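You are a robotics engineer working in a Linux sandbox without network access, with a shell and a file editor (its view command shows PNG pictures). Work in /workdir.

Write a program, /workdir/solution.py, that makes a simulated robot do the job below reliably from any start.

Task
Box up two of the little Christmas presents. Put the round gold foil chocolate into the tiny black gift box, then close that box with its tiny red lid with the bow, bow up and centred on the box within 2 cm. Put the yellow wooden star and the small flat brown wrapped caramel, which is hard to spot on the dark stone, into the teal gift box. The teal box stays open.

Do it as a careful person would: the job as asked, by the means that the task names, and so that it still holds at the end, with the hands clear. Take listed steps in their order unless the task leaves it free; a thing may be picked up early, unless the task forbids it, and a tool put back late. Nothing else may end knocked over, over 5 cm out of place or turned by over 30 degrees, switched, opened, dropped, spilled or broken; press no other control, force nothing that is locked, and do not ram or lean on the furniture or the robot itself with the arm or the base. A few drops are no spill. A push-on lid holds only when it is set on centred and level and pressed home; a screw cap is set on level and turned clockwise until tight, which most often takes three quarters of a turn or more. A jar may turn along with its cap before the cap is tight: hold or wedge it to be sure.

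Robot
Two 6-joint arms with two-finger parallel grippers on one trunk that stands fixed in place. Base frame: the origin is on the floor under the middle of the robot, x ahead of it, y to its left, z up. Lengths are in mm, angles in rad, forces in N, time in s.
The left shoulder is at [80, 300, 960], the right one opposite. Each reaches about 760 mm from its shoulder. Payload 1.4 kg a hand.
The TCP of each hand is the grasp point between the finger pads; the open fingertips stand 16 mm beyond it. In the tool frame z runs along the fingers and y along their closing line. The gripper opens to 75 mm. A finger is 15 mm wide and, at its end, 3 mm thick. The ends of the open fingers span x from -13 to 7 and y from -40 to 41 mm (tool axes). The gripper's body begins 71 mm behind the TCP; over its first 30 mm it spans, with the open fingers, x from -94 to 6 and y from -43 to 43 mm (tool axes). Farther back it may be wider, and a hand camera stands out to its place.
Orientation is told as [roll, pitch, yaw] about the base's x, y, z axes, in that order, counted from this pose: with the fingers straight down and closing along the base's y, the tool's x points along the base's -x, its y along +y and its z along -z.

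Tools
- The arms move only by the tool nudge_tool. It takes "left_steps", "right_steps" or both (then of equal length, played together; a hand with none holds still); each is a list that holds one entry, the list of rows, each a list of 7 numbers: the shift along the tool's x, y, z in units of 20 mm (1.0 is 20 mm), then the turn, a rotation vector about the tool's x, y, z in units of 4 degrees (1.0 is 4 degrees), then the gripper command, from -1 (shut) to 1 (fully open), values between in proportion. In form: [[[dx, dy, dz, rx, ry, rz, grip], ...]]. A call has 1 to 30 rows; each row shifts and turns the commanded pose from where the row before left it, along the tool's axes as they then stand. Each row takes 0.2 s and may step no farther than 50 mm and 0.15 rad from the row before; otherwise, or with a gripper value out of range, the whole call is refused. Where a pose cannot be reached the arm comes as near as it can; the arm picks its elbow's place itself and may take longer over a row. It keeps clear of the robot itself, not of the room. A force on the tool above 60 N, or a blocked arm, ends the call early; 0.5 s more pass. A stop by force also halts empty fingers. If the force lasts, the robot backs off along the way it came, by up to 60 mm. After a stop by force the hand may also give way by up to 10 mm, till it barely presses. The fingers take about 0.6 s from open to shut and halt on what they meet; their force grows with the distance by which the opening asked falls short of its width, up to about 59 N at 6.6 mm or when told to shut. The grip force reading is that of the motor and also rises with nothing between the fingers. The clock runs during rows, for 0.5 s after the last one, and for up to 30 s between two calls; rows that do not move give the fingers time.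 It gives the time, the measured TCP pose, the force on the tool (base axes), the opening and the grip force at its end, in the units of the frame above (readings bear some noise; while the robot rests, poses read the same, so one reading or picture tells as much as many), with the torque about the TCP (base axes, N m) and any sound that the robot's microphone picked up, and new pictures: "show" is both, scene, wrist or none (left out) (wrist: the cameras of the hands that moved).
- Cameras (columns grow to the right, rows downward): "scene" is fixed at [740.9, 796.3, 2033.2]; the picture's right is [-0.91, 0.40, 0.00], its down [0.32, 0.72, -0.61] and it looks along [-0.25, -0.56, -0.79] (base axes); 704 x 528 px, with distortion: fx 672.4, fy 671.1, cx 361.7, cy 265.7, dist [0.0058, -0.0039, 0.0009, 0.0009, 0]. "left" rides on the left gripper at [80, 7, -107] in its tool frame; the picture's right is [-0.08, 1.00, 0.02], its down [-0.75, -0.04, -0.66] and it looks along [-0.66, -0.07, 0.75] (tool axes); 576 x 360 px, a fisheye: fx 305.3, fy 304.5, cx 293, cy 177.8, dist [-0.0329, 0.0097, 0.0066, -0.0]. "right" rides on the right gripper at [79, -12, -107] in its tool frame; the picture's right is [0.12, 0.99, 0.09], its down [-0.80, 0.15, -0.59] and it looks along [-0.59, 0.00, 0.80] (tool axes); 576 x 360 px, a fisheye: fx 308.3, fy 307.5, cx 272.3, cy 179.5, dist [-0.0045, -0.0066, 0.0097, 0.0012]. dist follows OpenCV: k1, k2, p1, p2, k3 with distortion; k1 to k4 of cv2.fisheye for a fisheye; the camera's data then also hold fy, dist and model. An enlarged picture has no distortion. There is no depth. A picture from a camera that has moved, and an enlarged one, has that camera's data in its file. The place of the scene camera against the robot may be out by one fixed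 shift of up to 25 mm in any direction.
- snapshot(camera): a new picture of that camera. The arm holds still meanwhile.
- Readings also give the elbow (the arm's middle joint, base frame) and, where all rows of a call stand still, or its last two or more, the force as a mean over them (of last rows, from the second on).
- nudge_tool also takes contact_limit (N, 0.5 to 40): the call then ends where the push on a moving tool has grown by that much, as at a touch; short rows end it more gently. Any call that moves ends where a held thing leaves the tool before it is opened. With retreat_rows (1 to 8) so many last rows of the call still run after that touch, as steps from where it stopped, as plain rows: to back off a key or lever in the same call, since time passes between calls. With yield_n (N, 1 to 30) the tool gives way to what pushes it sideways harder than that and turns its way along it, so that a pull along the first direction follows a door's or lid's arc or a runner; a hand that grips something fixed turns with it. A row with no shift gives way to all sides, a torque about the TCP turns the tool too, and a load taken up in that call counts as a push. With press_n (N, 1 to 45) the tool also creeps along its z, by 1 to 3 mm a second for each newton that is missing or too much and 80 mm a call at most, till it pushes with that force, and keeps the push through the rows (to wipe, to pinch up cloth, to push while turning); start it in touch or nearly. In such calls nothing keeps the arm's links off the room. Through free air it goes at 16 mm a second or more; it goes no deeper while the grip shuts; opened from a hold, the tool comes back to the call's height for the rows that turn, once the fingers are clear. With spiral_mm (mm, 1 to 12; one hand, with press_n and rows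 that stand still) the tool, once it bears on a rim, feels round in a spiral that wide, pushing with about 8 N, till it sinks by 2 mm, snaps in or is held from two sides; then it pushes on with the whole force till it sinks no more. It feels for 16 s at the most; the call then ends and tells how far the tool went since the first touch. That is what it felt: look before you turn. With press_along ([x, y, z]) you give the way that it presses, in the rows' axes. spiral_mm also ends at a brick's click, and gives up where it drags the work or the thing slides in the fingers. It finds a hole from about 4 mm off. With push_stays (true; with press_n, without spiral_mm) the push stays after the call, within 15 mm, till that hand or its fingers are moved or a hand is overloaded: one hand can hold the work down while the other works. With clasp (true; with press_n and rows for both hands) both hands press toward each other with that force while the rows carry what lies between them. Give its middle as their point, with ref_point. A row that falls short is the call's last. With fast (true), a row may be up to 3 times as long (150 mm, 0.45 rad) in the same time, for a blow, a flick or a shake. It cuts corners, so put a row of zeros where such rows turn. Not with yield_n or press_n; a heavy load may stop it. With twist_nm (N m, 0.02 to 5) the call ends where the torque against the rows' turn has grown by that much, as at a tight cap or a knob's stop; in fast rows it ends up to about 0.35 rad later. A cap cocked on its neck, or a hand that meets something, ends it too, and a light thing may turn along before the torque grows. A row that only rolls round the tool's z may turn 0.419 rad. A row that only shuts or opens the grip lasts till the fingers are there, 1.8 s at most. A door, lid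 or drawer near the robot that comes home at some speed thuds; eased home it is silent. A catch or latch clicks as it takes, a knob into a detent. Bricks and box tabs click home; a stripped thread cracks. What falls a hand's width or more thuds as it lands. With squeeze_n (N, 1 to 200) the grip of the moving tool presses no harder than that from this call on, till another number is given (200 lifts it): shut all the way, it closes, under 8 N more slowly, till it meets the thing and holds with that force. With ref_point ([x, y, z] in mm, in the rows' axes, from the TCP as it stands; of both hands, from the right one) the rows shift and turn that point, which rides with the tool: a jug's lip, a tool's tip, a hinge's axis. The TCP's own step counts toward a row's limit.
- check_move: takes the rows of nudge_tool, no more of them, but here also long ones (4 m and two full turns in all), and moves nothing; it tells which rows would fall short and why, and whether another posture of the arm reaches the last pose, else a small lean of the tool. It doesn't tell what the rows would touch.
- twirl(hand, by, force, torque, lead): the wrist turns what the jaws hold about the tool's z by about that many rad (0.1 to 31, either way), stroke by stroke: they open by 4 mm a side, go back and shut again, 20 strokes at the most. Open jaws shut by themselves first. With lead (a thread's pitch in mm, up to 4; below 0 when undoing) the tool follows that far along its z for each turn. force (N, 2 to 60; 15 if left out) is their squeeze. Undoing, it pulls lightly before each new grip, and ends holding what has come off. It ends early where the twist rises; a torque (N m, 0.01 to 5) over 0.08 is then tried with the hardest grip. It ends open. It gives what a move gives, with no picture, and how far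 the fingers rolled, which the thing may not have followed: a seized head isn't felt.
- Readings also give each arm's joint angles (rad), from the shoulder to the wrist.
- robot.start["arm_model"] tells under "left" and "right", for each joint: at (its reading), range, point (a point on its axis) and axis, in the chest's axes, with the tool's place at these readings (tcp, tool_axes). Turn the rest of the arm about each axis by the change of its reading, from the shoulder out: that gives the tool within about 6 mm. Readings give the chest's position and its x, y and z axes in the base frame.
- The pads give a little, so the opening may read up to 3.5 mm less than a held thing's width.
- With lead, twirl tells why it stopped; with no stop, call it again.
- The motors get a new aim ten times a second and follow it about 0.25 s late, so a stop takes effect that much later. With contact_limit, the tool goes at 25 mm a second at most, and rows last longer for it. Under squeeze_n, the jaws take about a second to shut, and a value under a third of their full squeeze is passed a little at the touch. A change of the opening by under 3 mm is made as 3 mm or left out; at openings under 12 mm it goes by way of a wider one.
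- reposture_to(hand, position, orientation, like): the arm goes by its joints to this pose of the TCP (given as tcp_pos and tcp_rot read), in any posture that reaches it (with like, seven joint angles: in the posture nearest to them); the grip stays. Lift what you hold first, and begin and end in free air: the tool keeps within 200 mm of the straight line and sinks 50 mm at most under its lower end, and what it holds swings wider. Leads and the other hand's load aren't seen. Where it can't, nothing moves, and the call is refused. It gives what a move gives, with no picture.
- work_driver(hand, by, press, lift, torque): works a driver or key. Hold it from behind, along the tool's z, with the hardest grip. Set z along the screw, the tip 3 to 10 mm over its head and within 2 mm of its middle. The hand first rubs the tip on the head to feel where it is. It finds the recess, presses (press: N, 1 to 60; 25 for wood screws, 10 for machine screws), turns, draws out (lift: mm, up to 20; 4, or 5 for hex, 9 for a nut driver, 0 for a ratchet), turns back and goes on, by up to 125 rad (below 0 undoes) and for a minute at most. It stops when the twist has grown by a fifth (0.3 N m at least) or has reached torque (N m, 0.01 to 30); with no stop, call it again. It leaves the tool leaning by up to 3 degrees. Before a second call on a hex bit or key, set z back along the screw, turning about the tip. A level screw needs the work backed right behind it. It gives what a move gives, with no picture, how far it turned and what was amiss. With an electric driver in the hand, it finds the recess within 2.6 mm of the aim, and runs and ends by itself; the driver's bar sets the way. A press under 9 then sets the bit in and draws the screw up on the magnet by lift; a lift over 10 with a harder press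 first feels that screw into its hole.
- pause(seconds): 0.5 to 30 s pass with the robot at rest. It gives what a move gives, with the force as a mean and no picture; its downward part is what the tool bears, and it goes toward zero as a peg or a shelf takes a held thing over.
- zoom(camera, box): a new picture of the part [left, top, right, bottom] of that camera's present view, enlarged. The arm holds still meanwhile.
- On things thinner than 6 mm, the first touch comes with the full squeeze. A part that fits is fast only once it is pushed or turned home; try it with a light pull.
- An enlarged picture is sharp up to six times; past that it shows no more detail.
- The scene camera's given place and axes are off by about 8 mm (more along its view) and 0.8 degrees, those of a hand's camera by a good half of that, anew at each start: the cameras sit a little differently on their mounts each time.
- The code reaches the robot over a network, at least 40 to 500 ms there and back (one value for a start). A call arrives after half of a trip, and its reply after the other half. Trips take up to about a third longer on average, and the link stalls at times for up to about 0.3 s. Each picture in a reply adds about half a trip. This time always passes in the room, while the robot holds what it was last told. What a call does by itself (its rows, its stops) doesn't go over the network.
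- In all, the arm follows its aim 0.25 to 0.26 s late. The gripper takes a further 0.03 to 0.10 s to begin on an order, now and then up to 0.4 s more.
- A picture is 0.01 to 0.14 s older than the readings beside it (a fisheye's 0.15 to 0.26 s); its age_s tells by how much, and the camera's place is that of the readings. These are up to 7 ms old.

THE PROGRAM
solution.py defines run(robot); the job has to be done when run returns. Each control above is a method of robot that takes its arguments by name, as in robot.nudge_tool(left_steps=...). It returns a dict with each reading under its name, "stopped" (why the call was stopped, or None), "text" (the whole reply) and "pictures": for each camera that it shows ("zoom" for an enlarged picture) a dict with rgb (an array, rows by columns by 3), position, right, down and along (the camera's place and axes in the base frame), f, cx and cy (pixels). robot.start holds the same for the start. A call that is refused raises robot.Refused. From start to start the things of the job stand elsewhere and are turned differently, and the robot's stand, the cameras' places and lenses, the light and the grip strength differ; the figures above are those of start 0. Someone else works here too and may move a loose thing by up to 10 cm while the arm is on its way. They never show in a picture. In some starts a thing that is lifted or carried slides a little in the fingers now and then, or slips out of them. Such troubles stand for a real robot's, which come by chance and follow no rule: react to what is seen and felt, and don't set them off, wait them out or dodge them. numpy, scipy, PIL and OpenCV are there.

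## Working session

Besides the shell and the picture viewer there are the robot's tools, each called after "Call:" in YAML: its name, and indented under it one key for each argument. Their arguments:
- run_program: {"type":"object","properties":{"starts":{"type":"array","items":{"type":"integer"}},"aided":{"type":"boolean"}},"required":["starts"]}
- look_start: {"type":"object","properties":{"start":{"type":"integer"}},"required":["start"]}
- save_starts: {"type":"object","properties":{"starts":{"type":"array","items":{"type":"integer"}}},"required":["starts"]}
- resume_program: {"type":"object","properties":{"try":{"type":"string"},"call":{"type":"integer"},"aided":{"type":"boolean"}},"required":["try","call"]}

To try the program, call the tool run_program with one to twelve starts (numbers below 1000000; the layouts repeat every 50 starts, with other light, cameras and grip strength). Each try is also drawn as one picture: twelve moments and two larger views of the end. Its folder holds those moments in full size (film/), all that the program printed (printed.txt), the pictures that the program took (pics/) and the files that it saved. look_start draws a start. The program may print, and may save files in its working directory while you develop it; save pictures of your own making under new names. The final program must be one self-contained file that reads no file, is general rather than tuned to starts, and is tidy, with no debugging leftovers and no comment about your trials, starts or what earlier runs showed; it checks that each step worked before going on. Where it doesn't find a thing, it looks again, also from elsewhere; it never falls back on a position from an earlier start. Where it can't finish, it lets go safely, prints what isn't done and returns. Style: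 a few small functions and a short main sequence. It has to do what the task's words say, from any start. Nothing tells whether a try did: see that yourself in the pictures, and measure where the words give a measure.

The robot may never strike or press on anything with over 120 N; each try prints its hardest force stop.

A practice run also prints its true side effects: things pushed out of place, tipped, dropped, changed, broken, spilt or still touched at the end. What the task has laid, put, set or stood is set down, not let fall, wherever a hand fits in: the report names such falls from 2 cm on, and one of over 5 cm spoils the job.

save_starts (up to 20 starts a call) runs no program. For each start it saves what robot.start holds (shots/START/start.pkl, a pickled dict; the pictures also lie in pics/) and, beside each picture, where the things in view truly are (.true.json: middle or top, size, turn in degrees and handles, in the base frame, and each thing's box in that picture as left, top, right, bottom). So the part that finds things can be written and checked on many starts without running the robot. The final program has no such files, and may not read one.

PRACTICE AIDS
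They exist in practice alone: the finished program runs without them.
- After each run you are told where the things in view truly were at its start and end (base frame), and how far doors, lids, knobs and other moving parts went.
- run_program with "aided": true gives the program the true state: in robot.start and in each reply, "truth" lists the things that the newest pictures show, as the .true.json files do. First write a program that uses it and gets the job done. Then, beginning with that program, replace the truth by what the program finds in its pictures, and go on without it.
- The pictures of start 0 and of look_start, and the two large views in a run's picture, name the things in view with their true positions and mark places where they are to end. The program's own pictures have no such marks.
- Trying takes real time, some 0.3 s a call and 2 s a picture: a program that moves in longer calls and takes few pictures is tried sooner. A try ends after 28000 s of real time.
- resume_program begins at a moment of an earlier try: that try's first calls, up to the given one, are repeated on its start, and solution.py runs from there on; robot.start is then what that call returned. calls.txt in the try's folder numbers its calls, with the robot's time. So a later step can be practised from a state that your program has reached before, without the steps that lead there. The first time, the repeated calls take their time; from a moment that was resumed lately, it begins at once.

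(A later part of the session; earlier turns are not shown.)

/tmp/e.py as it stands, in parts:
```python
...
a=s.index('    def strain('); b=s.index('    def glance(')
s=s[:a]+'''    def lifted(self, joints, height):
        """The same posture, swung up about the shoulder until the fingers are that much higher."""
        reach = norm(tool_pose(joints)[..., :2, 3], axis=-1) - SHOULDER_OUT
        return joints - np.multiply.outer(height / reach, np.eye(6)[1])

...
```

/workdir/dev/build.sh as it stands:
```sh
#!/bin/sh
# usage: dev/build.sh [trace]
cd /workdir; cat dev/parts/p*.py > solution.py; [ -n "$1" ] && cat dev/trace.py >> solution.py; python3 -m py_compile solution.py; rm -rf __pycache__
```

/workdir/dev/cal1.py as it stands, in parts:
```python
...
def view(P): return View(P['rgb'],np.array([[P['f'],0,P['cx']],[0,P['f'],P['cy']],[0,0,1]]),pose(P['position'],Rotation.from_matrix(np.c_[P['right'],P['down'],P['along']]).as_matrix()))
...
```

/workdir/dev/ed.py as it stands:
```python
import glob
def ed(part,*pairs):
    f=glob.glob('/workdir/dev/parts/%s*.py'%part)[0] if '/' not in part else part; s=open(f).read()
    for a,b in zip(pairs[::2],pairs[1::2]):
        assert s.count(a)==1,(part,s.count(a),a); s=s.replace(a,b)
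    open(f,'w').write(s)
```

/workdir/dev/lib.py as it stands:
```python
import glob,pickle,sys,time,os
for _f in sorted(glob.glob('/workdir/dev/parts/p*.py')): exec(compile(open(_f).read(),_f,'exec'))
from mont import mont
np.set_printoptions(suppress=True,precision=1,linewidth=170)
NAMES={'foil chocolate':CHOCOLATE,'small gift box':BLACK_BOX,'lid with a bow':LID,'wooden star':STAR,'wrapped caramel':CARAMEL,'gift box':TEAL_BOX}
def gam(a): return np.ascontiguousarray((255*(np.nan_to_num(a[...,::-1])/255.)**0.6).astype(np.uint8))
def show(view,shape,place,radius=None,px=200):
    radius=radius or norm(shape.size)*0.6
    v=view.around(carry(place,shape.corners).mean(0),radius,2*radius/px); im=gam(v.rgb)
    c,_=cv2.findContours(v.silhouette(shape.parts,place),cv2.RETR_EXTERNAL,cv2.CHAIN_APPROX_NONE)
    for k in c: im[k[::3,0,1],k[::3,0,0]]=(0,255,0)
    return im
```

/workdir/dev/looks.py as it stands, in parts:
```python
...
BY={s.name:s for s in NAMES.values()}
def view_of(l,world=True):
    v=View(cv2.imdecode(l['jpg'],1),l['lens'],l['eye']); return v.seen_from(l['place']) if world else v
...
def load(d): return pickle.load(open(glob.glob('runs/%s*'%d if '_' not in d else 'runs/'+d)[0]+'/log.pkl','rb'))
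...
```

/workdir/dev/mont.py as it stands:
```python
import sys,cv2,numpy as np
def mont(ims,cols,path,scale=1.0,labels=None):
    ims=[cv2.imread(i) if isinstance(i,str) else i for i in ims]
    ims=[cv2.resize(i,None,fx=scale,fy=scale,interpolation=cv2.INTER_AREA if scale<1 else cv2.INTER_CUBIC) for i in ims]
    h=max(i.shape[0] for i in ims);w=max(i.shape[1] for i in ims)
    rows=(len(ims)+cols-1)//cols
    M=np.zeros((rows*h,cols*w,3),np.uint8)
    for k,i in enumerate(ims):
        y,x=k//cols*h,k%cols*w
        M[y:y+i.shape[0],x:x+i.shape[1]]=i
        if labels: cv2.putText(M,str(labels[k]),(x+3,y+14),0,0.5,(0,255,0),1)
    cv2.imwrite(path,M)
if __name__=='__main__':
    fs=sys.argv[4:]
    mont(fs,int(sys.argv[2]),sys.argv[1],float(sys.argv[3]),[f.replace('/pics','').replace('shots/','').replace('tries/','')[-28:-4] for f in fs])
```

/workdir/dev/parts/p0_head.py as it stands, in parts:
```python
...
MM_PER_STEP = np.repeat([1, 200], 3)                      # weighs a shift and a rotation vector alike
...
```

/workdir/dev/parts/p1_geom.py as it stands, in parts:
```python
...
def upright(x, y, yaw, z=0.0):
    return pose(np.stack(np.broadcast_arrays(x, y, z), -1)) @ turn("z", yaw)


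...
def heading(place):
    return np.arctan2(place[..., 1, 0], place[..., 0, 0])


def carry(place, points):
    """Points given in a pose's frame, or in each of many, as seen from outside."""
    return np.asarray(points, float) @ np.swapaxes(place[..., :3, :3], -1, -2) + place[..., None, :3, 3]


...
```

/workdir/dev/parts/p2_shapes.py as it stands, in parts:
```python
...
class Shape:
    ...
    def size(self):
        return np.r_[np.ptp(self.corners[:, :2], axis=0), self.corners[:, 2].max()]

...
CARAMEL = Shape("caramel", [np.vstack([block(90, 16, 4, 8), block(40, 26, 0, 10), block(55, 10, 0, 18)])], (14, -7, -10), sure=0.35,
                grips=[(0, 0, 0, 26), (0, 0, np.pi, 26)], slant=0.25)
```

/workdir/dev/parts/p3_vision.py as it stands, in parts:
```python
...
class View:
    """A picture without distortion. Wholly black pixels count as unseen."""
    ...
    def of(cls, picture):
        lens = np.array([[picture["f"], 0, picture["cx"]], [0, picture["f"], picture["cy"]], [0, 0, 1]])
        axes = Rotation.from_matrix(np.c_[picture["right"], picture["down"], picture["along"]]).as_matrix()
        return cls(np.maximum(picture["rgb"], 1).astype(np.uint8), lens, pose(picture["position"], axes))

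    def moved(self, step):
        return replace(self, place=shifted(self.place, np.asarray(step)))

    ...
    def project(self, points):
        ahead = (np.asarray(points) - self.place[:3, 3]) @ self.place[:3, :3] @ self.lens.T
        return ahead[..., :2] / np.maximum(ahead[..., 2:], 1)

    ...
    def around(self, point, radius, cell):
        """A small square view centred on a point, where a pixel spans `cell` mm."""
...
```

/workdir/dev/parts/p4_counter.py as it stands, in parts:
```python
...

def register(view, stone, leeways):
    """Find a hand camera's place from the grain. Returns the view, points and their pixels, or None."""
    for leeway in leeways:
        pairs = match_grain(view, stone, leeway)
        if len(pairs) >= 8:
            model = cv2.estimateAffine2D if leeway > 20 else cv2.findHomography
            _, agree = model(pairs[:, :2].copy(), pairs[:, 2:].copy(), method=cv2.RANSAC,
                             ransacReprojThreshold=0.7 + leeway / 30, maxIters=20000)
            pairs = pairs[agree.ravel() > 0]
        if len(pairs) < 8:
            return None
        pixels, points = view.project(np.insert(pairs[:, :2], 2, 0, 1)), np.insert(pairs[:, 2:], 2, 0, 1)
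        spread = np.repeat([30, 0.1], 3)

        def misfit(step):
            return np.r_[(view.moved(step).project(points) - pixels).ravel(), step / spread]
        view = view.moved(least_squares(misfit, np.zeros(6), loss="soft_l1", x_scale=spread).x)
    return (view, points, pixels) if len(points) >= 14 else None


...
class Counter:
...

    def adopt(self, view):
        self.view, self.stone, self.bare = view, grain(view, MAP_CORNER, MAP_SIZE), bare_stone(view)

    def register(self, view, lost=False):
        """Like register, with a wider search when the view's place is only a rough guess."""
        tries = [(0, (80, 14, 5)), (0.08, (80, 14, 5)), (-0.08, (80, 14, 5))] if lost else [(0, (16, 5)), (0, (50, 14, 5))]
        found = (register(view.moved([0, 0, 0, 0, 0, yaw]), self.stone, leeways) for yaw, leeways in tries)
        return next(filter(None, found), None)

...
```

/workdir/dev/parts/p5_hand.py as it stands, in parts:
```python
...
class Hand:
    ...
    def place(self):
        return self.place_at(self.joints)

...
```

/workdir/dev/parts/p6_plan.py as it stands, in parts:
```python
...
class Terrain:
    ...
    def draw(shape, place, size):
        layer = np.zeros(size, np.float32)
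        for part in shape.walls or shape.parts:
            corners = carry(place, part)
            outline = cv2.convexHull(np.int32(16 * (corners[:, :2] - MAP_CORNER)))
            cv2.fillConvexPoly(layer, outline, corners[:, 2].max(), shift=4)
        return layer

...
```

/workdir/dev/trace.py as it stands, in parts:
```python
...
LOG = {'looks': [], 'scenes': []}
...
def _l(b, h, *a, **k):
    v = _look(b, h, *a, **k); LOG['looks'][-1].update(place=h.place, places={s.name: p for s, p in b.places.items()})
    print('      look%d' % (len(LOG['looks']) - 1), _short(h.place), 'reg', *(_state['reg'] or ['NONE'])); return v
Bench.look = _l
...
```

View /workdir/view/a.png

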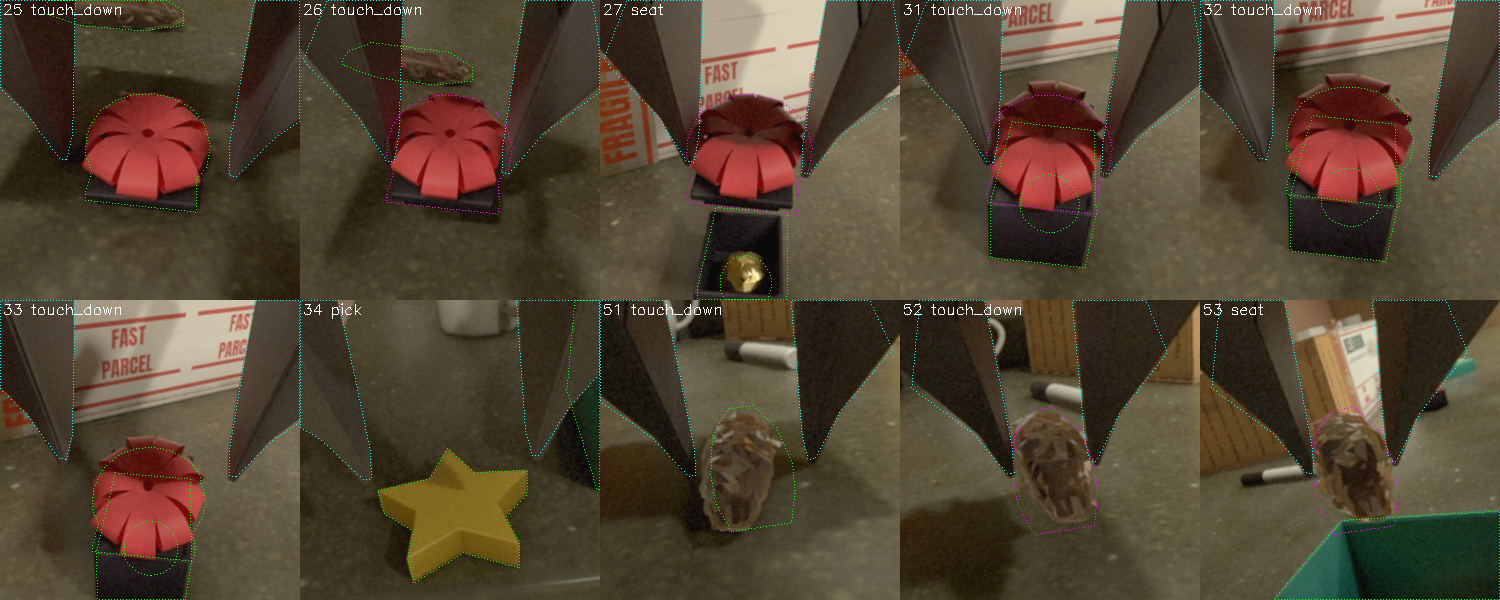

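```bash
cd /workdir && cat > /tmp/v.py <<'E'
import sys; sys.path.insert(0,'dev')
from looks import *
L=load('018'); ims=[]
for i in (24,26,27,29,33):
    l=L['looks'][i]; c=carry(l['place']@l['hold'],[[0,0,10]])[0] if l['load'] else l['places']['lid'][:3,3]+(0,0,10 if i<26 else 30)
    ims.append(gam(view_of(l).around(c,36,72/260).rgb)[::-1,::-1])
f=sorted(glob.glob('runs/018_start3/film/*'))[-1]; im=cv2.imread(f); print(f,im.shape,os.listdir('runs/018_start3/film'))
mont(ims,5,'view/a.png')
E
python3 /tmp/v.py; python3 -c "
import cv2; im=cv2.imread('/workdir/runs/018_start3/film.png'); print(im.shape)"
```

```text
runs/018_start3/film/11_228s.png (400, 640, 3) ['01_13s.png', '09_174s.png', '02_49s.png', '07_123s.png', '00_0s.png', '03_61s.png', '06_109s.png', '10_208s.png', '04_78s.png', '05_91s.png', '11_228s.png', '08_156s.png']
(1000, 1280, 3)
```

View /workdir/view/a.png

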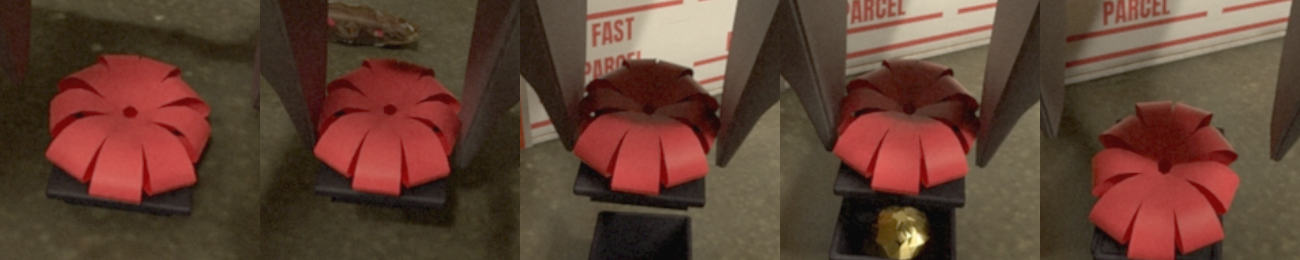

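```bash
cd /workdir && cat > /tmp/v.py <<'E'
import sys; sys.path.insert(0,'dev')
from looks import *
L=load('018'); ims=[]
for i in range(24,35):
    l=L['looks'][i]; t=l['truth']; print(i,l['place'][:3,3],[(t[n]['centre'],t[n]['yaw'],t[n]['tilt']) for n in ('lid with a bow','small gift box') if n in t])
for i in (30,31,32,33):
    l=L['looks'][i]; c=l['places']['black box'][:3,3]+(0,0,27)
    ims.append(gam(view_of(l).around(c,38,76/330).rgb*1.6)[::-1,::-1])
mont(ims,5,'view/a.png')
E
sed -i 's/(255\*(np.nan_to_num(a\[...,::-1\])\/255.)/(255*(np.nan_to_num(a[...,::-1]).clip(0,255)\/255.)/' dev/lib.py; python3 /tmp/v.py
```

```text
24 [ 408.9 -185.2   43.4] [([442.0, -177.0, 920.0], 48.0, 0), ([498.0, -416.0, 924.0], 140.0, 0)]
25 [ 410.1 -184.8   20.6] [([442.0, -177.0, 920.0], 48.0, 0), ([498.0, -416.0, 924.0], 140.0, 0)]
26 [ 410.3 -185.9   49.2] [([444.0, -178.0, 949.0], 48.0, 5), ([498.0, -416.0, 924.0], 140.0, 0)]
27 [ 462.  -422.9   87.7] [([497.0, -417.0, 987.0], -40.0, 6), ([498.0, -416.0, 924.0], 140.0, 0)]
28 [ 463.7 -423.5   80.5] [([499.0, -418.0, 980.0], -41.0, 5), ([498.0, -416.0, 924.0], 140.0, 0)]
29 [ 464.4 -424.3   62.7] [([499.0, -419.0, 962.0], -40.0, 3), ([498.0, -416.0, 924.0], 140.0, 0)]
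30 [ 465.1 -423.4   56.4] [([500.0, -418.0, 956.0], -40.0, 2), ([498.0, -416.0, 924.0], 140.0, 0)]
31 [ 465.6 -422.6   43.5] [([501.0, -418.0, 944.0], -40.0, 13), ([499.0, -416.0, 924.0], 140.0, 0)]
32 [ 465.1 -422.2   40.9] [([501.0, -418.0, 944.0], -40.0, 13), ([499.0, -416.0, 924.0], 140.0, 0)]
33 [ 463.7 -420.2   69.2] [([501.0, -418.0, 944.0], -40.0, 13), ([499.0, -416.0, 924.0], 140.0, 0)]
34 [398.3 256.3  68.6] [([501.0, -418.0, 944.0], -40.0, 13), ([499.0, -416.0, 924.0], 140.0, 0)]
```

View /workdir/view/a.png

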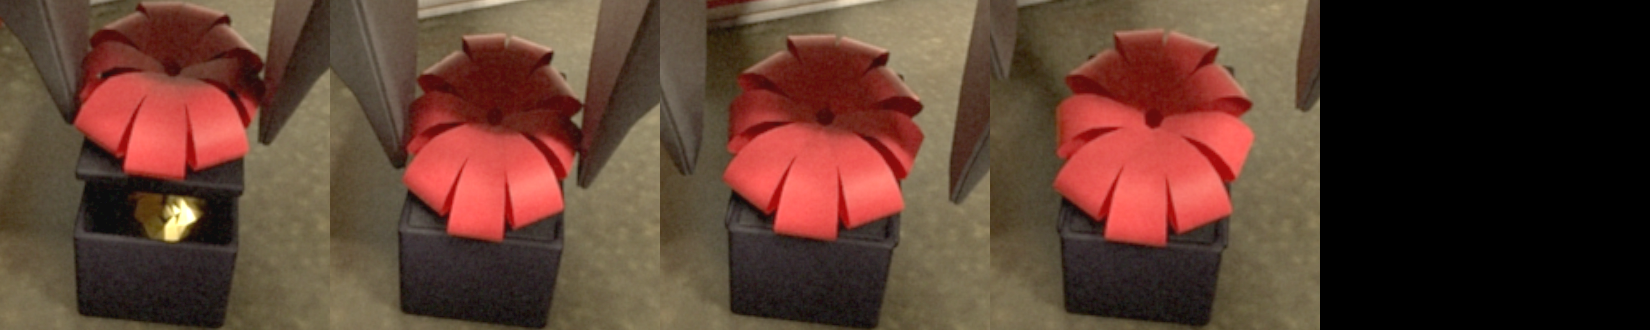

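```bash
cd /workdir && cat > /tmp/e.py <<'E'
import sys; sys.path.insert(0,'dev')
from ed import ed
ed('p4','def register(view, stone, leeways):','def register(view, stone, leeways, doubt):',
'''    for leeway in leeways:
        pairs = match''','''    guess, spread = view, doubt / MM_PER_STEP
    for leeway in leeways:
        pairs = match''','''        spread = np.repeat([30, 0.1], 3)
''','','(view.moved(step).project(points) - pixels).ravel(), step / spread]','(guess.moved(step).project(points) - pixels).ravel(), step / spread]',
'view = view.moved(least_squares(misfit, np.zeros(6)','view = guess.moved(least_squares(misfit, np.zeros(6)',
'self.stone, leeways) for yaw','self.stone, leeways, 25 if lost else 1.5) for yaw',
'''    def adopt(self''','''    def close_up(self, place):
        """A new enlarged view of the surroundings of a place."""
        half = np.array([58, 44])
        middle = np.clip(self.view.project(place[:3, 3]) // 4, half, np.array(self.view.rgb.shape[1::-1]) // 4 - half)
        picture = self.robot.zoom(camera="scene", box=np.r_[middle - half, middle + half].astype(int).tolist())
        return replace(View.of(picture["pictures"]["zoom"]), place=self.view.place)

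    def adopt(self''')
ed('dev/trace.py',"""    print('      look%d'""","""    if h.load and CLOSE:
        c = b.counter.close_up(h.place); LOG['looks'][-1]['close'] = dict(jpg=cv2.imencode('.png', c.rgb)[1], lens=c.lens, place=c.place)
    print('      look%d'""","LOG = {","CLOSE = True\nLOG = {")
E
python3 /tmp/e.py; dev/build.sh t
```

```text
(no output)
```

Call:
run_program:
  starts: [11,23,0,19]
  aided: true

```text
start 11: the program ran to its end; ended at 250 s after 192 calls; force stops 0; side effects: present teal was pushed out of place; caramel bar is still touched; picture: runs/019_start11/film.png
truly, at the start (base frame, mm): foil chocolate middle [604.0, 6.0, 924.0], turned -18.0 degrees; small gift box middle [499.0, -344.0, 928.0], turned 40.0 degrees; lid with a bow middle [668.0, -138.0, 925.0], turned -103.0 degrees; wooden star middle [521.0, 373.0, 923.0], turned -172.0 degrees; gift box middle [588.0, 244.0, 946.0], turned 57.0 degrees; wrapped caramel middle [478.0, 51.0, 924.0], turned 162.0 degrees; front packing tape middle [711.0, -298.0, 1000.0], turned -91.0 degrees
truly, at the end (base frame, mm): foil chocolate middle [500.0, -342.0, 928.0], turned -83.0 degrees; small gift box middle [500.0, -342.0, 928.0], turned 38.0 degrees; lid with a bow middle [499.0, -341.0, 950.0], turned -142.0 degrees; wooden star middle [579.0, 302.0, 927.0], turned 94.0 degrees; gift box middle [586.0, 307.0, 946.0], turned 60.0 degrees; wrapped caramel middle [602.0, 307.0, 1033.0], turned -134.0 degrees; mug middle [774.0, 295.0, 964.0], turned -164.0 degrees; teaspoon middle [821.0, 161.0, 919.0], turned 158.0 degrees; ribbon middle [893.0, 263.0, 916.0]; fruit coaster middle [934.0, 161.0, 917.0], turned -95.0 degrees; wrapped chocolate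 sticks middle [960.0, 192.0, 930.0], turned -91.0 degrees; box lid middle [548.0, -677.0, 936.0], turned -119.0 degrees; top kitchen chest drawer middle [725.0, 0.0, 783.0], slid to 0.0 (shut 0.0, open 585.0); overripe banana middle [1014.0, 393.0, 932.0]; plastic cup middle [836.0, 592.0, 814.0], turned -130.0 degrees; marker pen middle [771.0, -100.0, 924.0], turned -101.0 degrees
truly, parts that move: top kitchen chest drawer slides from 0 (shut) to 585 (open) mm: 0 at the start, 0 to 0 on the way, 0 at the end; second kitchen chest drawer slides from 0 (shut) to 585 (open) mm: 0 at the start, 0 to 0 on the way, 0 at the end
0 y49 t27] reg 52 [ 0.4 -0.5 -0.5]
#189 seat . left teal box
    best_seat . left teal box -> [577.6 291.0 40.3 y113 t25]
      look62 [574.4 281.6 130.3 y108 t35] reg 32 [ 7.2 -4.3 -1.6]
    search teal box (([563.0 294.6 0.0 y59 t0] 0.35) ([564.0 293.9 0.0 y60 t0] 0.33))
SETBACK #192 the teal box is not where it was
Traceback (most recent call last):
  File "solution.py", line 1000, in run
    try: _run(_Spy(robot))
         ~~~~^^^^^^^^^^^^^
  File "solution.py", line 919, in run
    bench.pack(thing, box)
    ~~~~~~~~~~^^^^^^^^^^^^
  File "solution.py", line 910, in pack
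    return self.seat(hand, box)
           ~~~~~~~~~^^^^^^^^^^^
  File "solution.py", line 942, in g
    r = f(*a, **k)
  File "solution.py", line 898, in seat
    self.confirm(self.look(hand), box)
    ~~~~~~~~~~~~^^^^^^^^^^^^^^^^^^^^^^
  File "solution.py", line 850, in confirm
    raise Setback(f"the {shape.name} is not where it was")
<run_path>.Setback: the teal box is not where it was
CRASH
                                                                                                                                                                                                                                                                                                                                                                                                                                                                                                                                                                                                                                                                                                                                                                                                                                                                                                                                                                                                                                                                                                                                                                                                                                                                                                                                                                                                                                                                                                                                                             real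 309 s cpu 32

start 23: the program ran to its end; ended at 428 s after 322 calls; force stops 0; side effects: none; picture: runs/019_start23/film.png
truly, at the start (base frame, mm): foil chocolate middle [428.0, -356.0, 927.0], turned 114.0 degrees; small gift box middle [645.0, -123.0, 931.0], turned 60.0 degrees; lid with a bow middle [556.0, 314.0, 928.0], turned -86.0 degrees; wooden star middle [510.0, -355.0, 926.0], turned 95.0 degrees; gift box middle [668.0, 110.0, 949.0], turned 92.0 degrees; wrapped caramel middle [614.0, -26.0, 927.0], turned 5.0 degrees; box lid middle [487.0, -781.0, 939.0], turned -37.0 degrees; mug middle [707.0, 257.0, 967.0], turned -101.0 degrees; front packing tape middle [638.0, -398.0, 1003.0], turned -96.0 degrees
truly, at the end (base frame, mm): small gift box middle [649.0, -124.0, 931.0], turned 59.0 degrees; lid with a bow middle [647.0, -127.0, 953.0], turned 59.0 degrees; wooden star middle [663.0, 118.0, 930.0], turned 145.0 degrees; gift box middle [665.0, 116.0, 949.0], turned 91.0 degrees; wrapped caramel middle [659.0, 120.0, 947.0], turned 67.0 degrees; box lid middle [487.0, -781.0, 939.0], turned -37.0 degrees
truly, parts that move: top kitchen chest drawer slides from 0 (shut) to 585 (open) mm: 0 at the start, 0 to 0 on the way, 0 at the end; second kitchen chest drawer slides from 0 (shut) to 585 (open) mm: 0 at the start, 0 to 0 on the way, 0 at the end
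]
      look89 [483.9 -31.3 18.9 y92 t46] reg 61 [1.  1.2 0.4]
    grip 0.0 -> gap 29.2 force 6.3 [483.9 -31.3 18.9 y92 t46]
      look90 [483.6 -30.7 44.6 y90 t48] reg 96 [-0.2 -0.6 -1.4]
#298 seat . left teal box
    best_seat . left teal box -> [641.3 109.2 47.9 y155 t46]
      look91 [634.7 109.3 123.1 y153 t54] reg NONE
    search teal box (([649.2 117.2 0.0 y90 t0] 0.56) ([648.3 118.2 0.0 y2 t0] 0.55))
    best_seat . left teal box -> [641.7 114.4 47.9 y150 t46]
#301 release . left [641.7 114.4 47.9 y150 t46] 38.03 1.20 5.00
      look92 [638.4 115.1 111.8 y150 t52] reg NONE
      look93 [638.5 115.3 94.3 y150 t50] reg NONE
      look94 [639.6 115.5 91.8 y150 t50] reg NONE
#310 touch_down . left [641.7 114.4 47.9 y150 t46]
      look95 [639.0 112.4 50.7 y151 t47] reg 17 [-1.8 -1.   1.6]
    grip 34.2 -> gap 34.3 force 0.1 [639.0 112.1 50.8 y151 t47]
      look96 [639.3 112.3 50.4 y151 t46] reg 19 [0.6 0.5 0.3]
      look97 [636.5 114.3 100.6 y149 t51] reg NONE
                                                                                                                                                                                                                                                                                                                                                                                                                                                                                                                                                                                                                                                                                                                                                                                                                                                                                                                                                                                                                                                                                                                                                                                                                                                                                                                                                                                                                                                                           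                                                                                  real 525 s cpu 44

start 0: the program ran to its end; ended at 504 s after 313 calls; force stops 0; side effects: none; picture: runs/019_start0/film.png
truly, at the start (base frame, mm): foil chocolate middle [480.0, -80.0, 916.0], turned 161.0 degrees; small gift box middle [488.0, -278.0, 920.0], turned 175.0 degrees; lid with a bow middle [508.0, 446.0, 917.0], turned -14.0 degrees; wooden star middle [508.0, -342.0, 915.0], turned -27.0 degrees; gift box middle [621.0, 153.0, 938.0], turned 111.0 degrees; wrapped caramel middle [443.0, 124.0, 916.0], turned 32.0 degrees; box lid middle [421.0, -604.0, 928.0], turned -131.0 degrees; front packing tape middle [620.0, -271.0, 992.0], turned -95.0 degrees
truly, at the end (base frame, mm): foil chocolate middle [490.0, -278.0, 920.0], turned -135.0 degrees; small gift box middle [490.0, -279.0, 920.0], turned 174.0 degrees; lid with a bow middle [493.0, -279.0, 944.0], turned 1.0 degrees; wooden star middle [615.0, 151.0, 919.0], turned -54.0 degrees; gift box middle [621.0, 153.0, 938.0], turned 111.0 degrees; wrapped caramel middle [443.0, 124.0, 916.0], turned 32.0 degrees; box lid middle [421.0, -604.0, 928.0], turned -131.0 degrees
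truly, parts that move: top kitchen chest drawer slides from 0 (shut) to 585 (open) mm: 0 at the start, 0 to 0 on the way, 0 at the end; second kitchen chest drawer slides from 0 (shut) to 585 (open) mm: 0 at the start, 0 to 0 on the way, 0 at the end
 -> gap 0.0 force 12.4 [485.8 176.6 19.1 y116 t35]
      look87 [485.3 177.3 53.2 y113 t38] reg 76 [ 0.1  0.6 -0.3]
#285 seat . left teal box
    best_seat . left teal box -> [611.1 163.4 35.1 y170 t35]
      look88 [606.4 167.8 129.7 y171 t45] reg 31 [ 0.2 -0.6 -0.3]
    search teal box (([618.9 162.3 0.0 y21 t0] 0.68) ([618.9 162.2 0.0 y20 t0] 0.68))
    best_seat . left teal box -> [613.4 164.9 35.1 y155 t35]
#288 release . left [613.4 164.9 35.1 y155 t35] 51.00 1.20 5.00
      look89 [612.4 160.7 108.4 y155 t42] reg 24 [-0.3 -2.  -0.1]
      look90 [611.9 165.2 96.7 y154 t41] reg 25 [ 0.1 -0.4 -0.2]
      look91 [611.7 165.2 96.1 y154 t41] reg 28 [-0.3  0.2 -0. ]
#297 touch_down . left [613.4 164.9 35.1 y155 t35]
      look92 [616.8 164.6 38.6 y155 t36] reg 30 [0.5 0.2 0.4]
    grip 5.0 -> gap 6.0 force 0.2 [616.7 164.9 38.7 y155 t36]
      look93 [616.7 164.7 38.9 y155 t36] reg 32 [ 0.1 -0.1  0.1]
      look94 [604.0 167.9 86.7 y155 t39] reg 35 [ 0.2  0.3 -0.4]
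                                                                                                                                                                                                                                                                                                                                                                                                                                                                                                                                                                                                                                                                                                                                                                                                                                                                                                                                                                                                                                                                                                                                                                                                                                                                                                                                                                                                                                                                                                                                                             real 583 s cpu 45

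start 19: the program ran to its end; ended at 478 s after 347 calls; force stops 0; side effects: none; picture: runs/019_start19/film.png
truly, at the start (base frame, mm): foil chocolate middle [498.0, -40.0, 920.0], turned -50.0 degrees; small gift box middle [546.0, -321.0, 925.0], turned 10.0 degrees; lid with a bow middle [486.0, 253.0, 921.0], turned 121.0 degrees; wooden star middle [722.0, -270.0, 919.0], turned -51.0 degrees; gift box middle [696.0, 87.0, 942.0], turned -73.0 degrees; wrapped caramel middle [563.0, -42.0, 921.0], turned 144.0 degrees; front packing tape middle [775.0, -345.0, 996.0], turned -84.0 degrees; mug middle [706.0, 284.0, 960.0], turned -87.0 degrees; marker pen middle [812.0, -142.0, 920.0], turned -94.0 degrees
truly, at the end (base frame, mm): foil chocolate middle [550.0, -320.0, 924.0], turned -101.0 degrees; small gift box middle [553.0, -321.0, 925.0], turned 20.0 degrees; lid with a bow middle [554.0, -321.0, 946.0], turned 20.0 degrees; wooden star middle [698.0, 96.0, 923.0], turned -11.0 degrees; gift box middle [696.0, 87.0, 942.0], turned -73.0 degrees; wrapped caramel middle [557.0, 39.0, 921.0], turned 125.0 degrees
truly, parts that move: top kitchen chest drawer slides from 0 (shut) to 585 (open) mm: 0 at the start, 0 to 0 on the way, 0 at the end; second kitchen chest drawer slides from 0 (shut) to 585 (open) mm: 0 at the start, 0 to 0 on the way, 0 at the end
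.8 93.3 158.5 y124 t66] reg NONE
    search teal box (([684.4 84.7 0.0 y15 t0] 0.62) ([684.5 84.9 0.0 y15 t0] 0.62))
    best_seat . left teal box -> [679.0 86.3 58.3 y147 t58]
#314 release . left [679.0 86.3 58.3 y147 t58] 51.32 1.20 5.00
      look90 [676.3 89.8 132.1 y142 t64] reg NONE
      look91 [673.3 86.1 122.8 y143 t64] reg 14 [-2.8 -0.2 -1. ]
      look92 [674.9 85.8 113.8 y143 t63] reg 17 [-0.3 -1.  -0.1]
      look93 [675.5 85.1 112.8 y143 t63] reg 16 [-0.4 -1.1 -0.4]
      look94 [675.4 85.5 113.1 y143 t63] reg 15 [-0.6 -1.  -0. ]
      look95 [676.0 85.1 108.9 y144 t63] reg 18 [ 0.3 -1.3 -0.2]
      look96 [677.0 86.6 107.6 y144 t63] reg 22 [-0.5 -0.6  0.1]
#335 touch_down . left [679.0 86.3 58.3 y147 t58]
      look97 [679.6 87.6 57.2 y146 t58] reg 40 [1.2 1.9 0.3]
    grip 5.0 -> gap 6.1 force 0.0 [680.0 87.6 57.4 y146 t58]
      look98 [679.8 87.6 57.3 y146 t58] reg 38 [-0.1  0.1  0.1]
      look99 [676.3 89.6 115.6 y143 t63] reg 18 [-0.8 -0.5 -1.1]
                                                                                                                                                                                                                                                                                                                                                                                                                                                                                                                                                                                                                                                                                                                                                                                                                                                                                                                                                                                                                                                                                                                                                                                                                                                                                                                                                                                                                                                                           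                                                                                  real 574 s cpu 43
```

```bash
cd /workdir; cat > dev/cmp.py <<'E'
import sys; sys.path.insert(0,'dev')
from looks import *
# per look with a load: believed load place vs truth (map frame from a fit of the first survey to the truth)
INV={s.name:n for n,s in NAMES.items()}
def frame(L):
    P=L['scenes'][0]['places']; A=[];B=[]
    for n in ('teal box','star','black box','chocolate','lid'):
        t=next((l['truth'][INV[n]] for l in L['looks'] if INV[n] in l['truth']),None)
        if t and n in P: A.append(P[n][:2,3]); B.append(t['centre'][:2])
    z=next(l['truth']['small gift box']['centre'][2] for l in L['looks'] if 'small gift box' in l['truth'])-13.5
    M,_=cv2.estimateAffinePartial2D(np.float32(B),np.float32(A),ransacReprojThreshold=5)
    return lambda c:np.r_[M@np.r_[c[:2],1],c[2]-z]
if __name__=='__main__':
  L=load(sys.argv[1]); F=frame(L); n=sys.argv[2]
  for i,l in enumerate(L['looks']):
    if (l['load']==n or any(k['load']==n for k in L['looks'][max(i-2,0):i+2])) and INV[n] in l['truth']:
        t=l['truth'][INV[n]]; p=l['place']@l['hold'] if l['load'] else l['places'][n]; c=carry(p,[[0,0,BY[n].size[2]/2]])[0]
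        b=l['truth'].get('small gift box')
        print(i,l['tag'][:5],'gap %.0f'%l['gap'],c,'err',F(t['centre'])-c,'yaw %.0f %.0f tilt %d'%(np.degrees(heading(p)),t['yaw'],t['tilt']),*(['box',F(b['centre'])[:2]-l['places']['black box'][:2,3],b['yaw']] if b and n in('lid','chocolate') else []))
E
for s in 0 19; do sed -n '/caramel teal/,$p' runs/019_start$s/printed.txt | grep -v 'look\|touch_down\|best_seat\|release' | cut -c1-120; done; python3 dev/cmp.py 019_start19 chocolate; python3 dev/cmp.py 019_start0 lid | tail -9;  python3 dev/cmp.py 019_start23 lid | tail -10
```

```text
    plan_move (left right) . . caramel teal box . -> (left [6.0 -0.0 18.8 y-0 t35] 26.00 None)
#269 pick . left caramel [6.0 -0.0 18.8 y-0 t35] 26.00
    search caramel (([488.2 171.0 0.0 y116 t0] 0.40) ([439.5 158.4 0.0 y123 t0] 0.34))
    grip 0.0 -> gap 0.0 force 12.4 [485.8 176.6 19.1 y116 t35]
#285 seat . left teal box
    search teal box (([618.9 162.3 0.0 y21 t0] 0.68) ([618.9 162.2 0.0 y20 t0] 0.68))
    grip 5.0 -> gap 6.0 force 0.2 [616.7 164.9 38.7 y155 t36]
                                                                                                                        
    plan_move (left right) . . caramel teal box . -> (right [-6.7 0.0 18.3 y180 t41] 26.00 [510.0 40.0 0.0 y11 t0])
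#246 pick . right caramel [-6.7 0.0 18.3 y180 t41] 26.00
    search caramel (([513.9 -62.9 0.0 y31 t0] 0.52) ([515.3 -62.1 0.0 y31 t0] 0.51))
    grip 0.0 -> gap 20.2 force 7.1 [509.0 -64.8 21.6 y-149 t41]
#268 stage . right [510.0 40.0 0.0 y11 t0]
    grip 35.2 -> gap 35.3 force 0.0 [505.3 35.6 22.1 y-168 t41]
    search caramel (([553.4 51.9 0.0 y16 t0] 0.46) ([555.4 52.7 0.0 y16 t0] 0.42))
    plan_move (left right) . . caramel teal box . -> (left [-6.7 0.0 18.3 y180 t41] 26.00 None)
#289 pick . left caramel [-6.7 0.0 18.3 y180 t41] 26.00
    search caramel (([541.2 32.6 0.0 y168 t0] 0.37) ([516.4 23.4 0.0 y48 t0] 0.31))
    grip 0.0 -> gap 0.0 force 20.3 [543.3 38.0 35.9 y169 t44]
#311 seat . left teal box
    search teal box (([684.4 84.7 0.0 y15 t0] 0.62) ([684.5 84.9 0.0 y15 t0] 0.62))
    grip 5.0 -> gap 6.1 force 0.0 [680.0 87.6 57.4 y146 t58]
                                                                                                                        
12 touch gap 38 [477.  -44.8   8.7] err [-0.5  0.1 -0.2] yaw 2 -50 tilt 0 box [-1.6 -1.5] 10.0
13 touch gap 22 [476.8 -42.2  19.6] err [ 2.8 -0.5  0.9] yaw 2 -51 tilt 2 box [-1.6 -1.5] 10.0
14 seat gap 22 [ 521.  -322.1   79.6] err [ 0.1 -4.   0.9] yaw -50 -103 tilt 7 box [-1.6 -1.5] 10.0
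15 relea gap 22 [ 522.8 -325.6   74.8] err [ 0.4 -3.5  0.7] yaw -51 -104 tilt 7 box [-1.7 -2.8] 10.0
16 relea gap 22 [ 524.2 -325.7   54.2] err [-0.1 -4.4  0.3] yaw -51 -105 tilt 4 box [-1.7 -2.8] 10.0
17 relea gap 22 [ 524.2 -325.3   49.1] err [-0.  -4.8  0.4] yaw -51 -105 tilt 4 box [-1.7 -2.8] 10.0
18 touch gap 22 [ 525.9 -323.8   27. ] err [-0.7 -4.3  0.5] yaw -51 -105 tilt 2 box [-0.7 -6.8] 11.0
19 touch gap 27 [ 528.3 -321.8    8.7] err [-3.2 -7.4  4.8] yaw -51 -105 tilt 5 box [ 5.3 -6.9] 17.0
20 touch gap 27 [ 528.3 -321.8    8.7] err [-5.2 -4.3  3.8] yaw -51 -101 tilt 0 box [ 2.4 -2.9] 21.0
40 touch gap 59 [437.2  12.7  10.2] err [ 1.9 -0.8  0.3] yaw 163 -9 tilt 0 box [-0.9 -2.2] 174.0
41 touch gap 39 [436.2  13.   31.4] err [ 1.8 -1.1  0.1] yaw 163 -10 tilt 3 box [-0.9 -2.2] 174.0
42 seat gap 39 [ 479.8 -265.    85.6] err [ 2.1 -1.8  0.9] yaw 175 3 tilt 6 box [-0.9 -2.2] 174.0
43 relea gap 39 [ 481.1 -266.7   72.2] err [ 1.8 -2.   1.3] yaw 175 2 tilt 5 box [-0.8 -1.5] 174.0
44 relea gap 39 [ 481.4 -266.9   50.6] err [ 2.5 -1.9 -0.1] yaw 175 2 tilt 2 box [-0.8 -1.5] 174.0
45 relea gap 39 [ 481.9 -266.8   48.3] err [ 2.  -1.9  0.2] yaw 175 2 tilt 2 box [-0.8 -1.5] 174.0
46 touch gap 39 [ 483.7 -266.4   34.1] err [ 2.2 -2.4  3.4] yaw 175 2 tilt 1 box [ 1.2 -1.6] 174.0
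47 touch gap 59 [ 481.3 -266.3   34.2] err [ 4.6 -2.5  3.3] yaw 175 1 tilt 0 box [ 1.2 -1.6] 174.0
48 touch gap 59 [ 481.3 -266.3   34.2] err [ 4.6 -2.5  3.3] yaw 175 1 tilt 0 box [ 1.2 -1.6] 174.0
34 touch gap 54 [480.8  40.8  10.2] err [-0.2 -0.4  0.3] yaw 172 -10 tilt 0 box [ 1.2 -0.6] 59.0
39 touch gap 59 [481.1  39.5  10.2] err [-0.5  0.8  0.3] yaw 169 -10 tilt 0 box [ 1.2 -0.6] 59.0
40 touch gap 39 [481.2  40.2  45.9] err [-3.5  0.1  0.6] yaw 169 -11 tilt 3 box [ 1.2 -0.6] 59.0
41 seat gap 39 [ 623.  -127.    77.8] err [-0.6 -3.2  0.7] yaw -120 61 tilt 4 box [ 1.2 -0.6] 59.0
42 relea gap 39 [ 630.7 -128.2   73.6] err [-1.3 -4.   0.9] yaw -120 61 tilt 4 box [0.4 1.3] 59.0
43 relea gap 39 [ 631.1 -129.6   56. ] err [-0.7 -3.6  0.5] yaw -120 61 tilt 3 box [0.4 1.3] 59.0
44 relea gap 39 [ 631.1 -130.4   49.5] err [-0.7 -3.8  1. ] yaw -121 60 tilt 2 box [0.4 1.3] 59.0
45 touch gap 38 [ 632.9 -129.4   36.1] err [-1.5 -3.8  1.4] yaw -121 60 tilt 1 box [1.4 1.4] 59.0
46 touch gap 58 [ 627.1 -133.    34.2] err [3.3 1.8 1.3] yaw -121 59 tilt 7 box [1.4 1.4] 59.0
47 touch gap 58 [ 627.1 -133.    34.2] err [3.3 1.8 1.3] yaw -121 59 tilt 7 box [1.4 1.4] 59.0
```

```bash
cd /workdir && cat > /tmp/v.py <<'E'
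import sys; sys.path.insert(0,'dev')
from cmp import *
ims=[]
for r in ('019_start0','019_start19','019_start11','019_start23','018_start3'):
    L=load(r); F=frame(L); S=L['scenes'][0]; sv=View(cv2.imdecode(S['jpg'],1),S['lens'],S['place'])
    idx=[i for i,l in enumerate(L['looks']) if l['tag']=='pick' and abs(l['gap']-41)<1.5]
    l=L['looks'][idx[0]]; t=l['truth']['wrapped caramel']; c=F(t['centre']); P=upright(*c[:2],np.radians(t['yaw']+75))
    print(r,c,t['yaw']+75,t['size'],S['places']['caramel'][:2,3],np.degrees(heading(S['places']['caramel'])))
    for v in (sv,view_of(l)):
        w=v.around(c,75,150/300); im=gam(w.rgb*1.3); draw(im,w,CARAMEL.parts,S['places']['caramel'] if v is sv else L['looks'][idx[1]]['places']['caramel'],(0,255,0)); ims.append(im if v is sv else im[::-1,::-1])
mont(ims[::2]+ims[1::2],5,'view/a.png')
E
python3 /tmp/v.py
```

```text
019_start0 [440.5 134.9   9.5] 107.0 [42.0, 94.0, 19.0] [443.7 135.9] 104.61947836373776
019_start19 [541.7 -47.3   9.5] 219.0 [42.0, 94.0, 19.0] [541.3 -44. ] 36.30867455648728
019_start11 [457.4  41.4   9.5] 237.0 [42.0, 94.0, 19.0] [456.6  42.6] 56.391648317029045
019_start23 [478.9 -32.8   9.5] 88.0 [42.0, 94.0, 19.0] [601.4 -30.9] 74.5568249318449
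018_start3 [486.8 -53.6   9.5] 141.0 [42.0, 94.0, 19.0] [488.8 -49.6] 139.56294386748638
```

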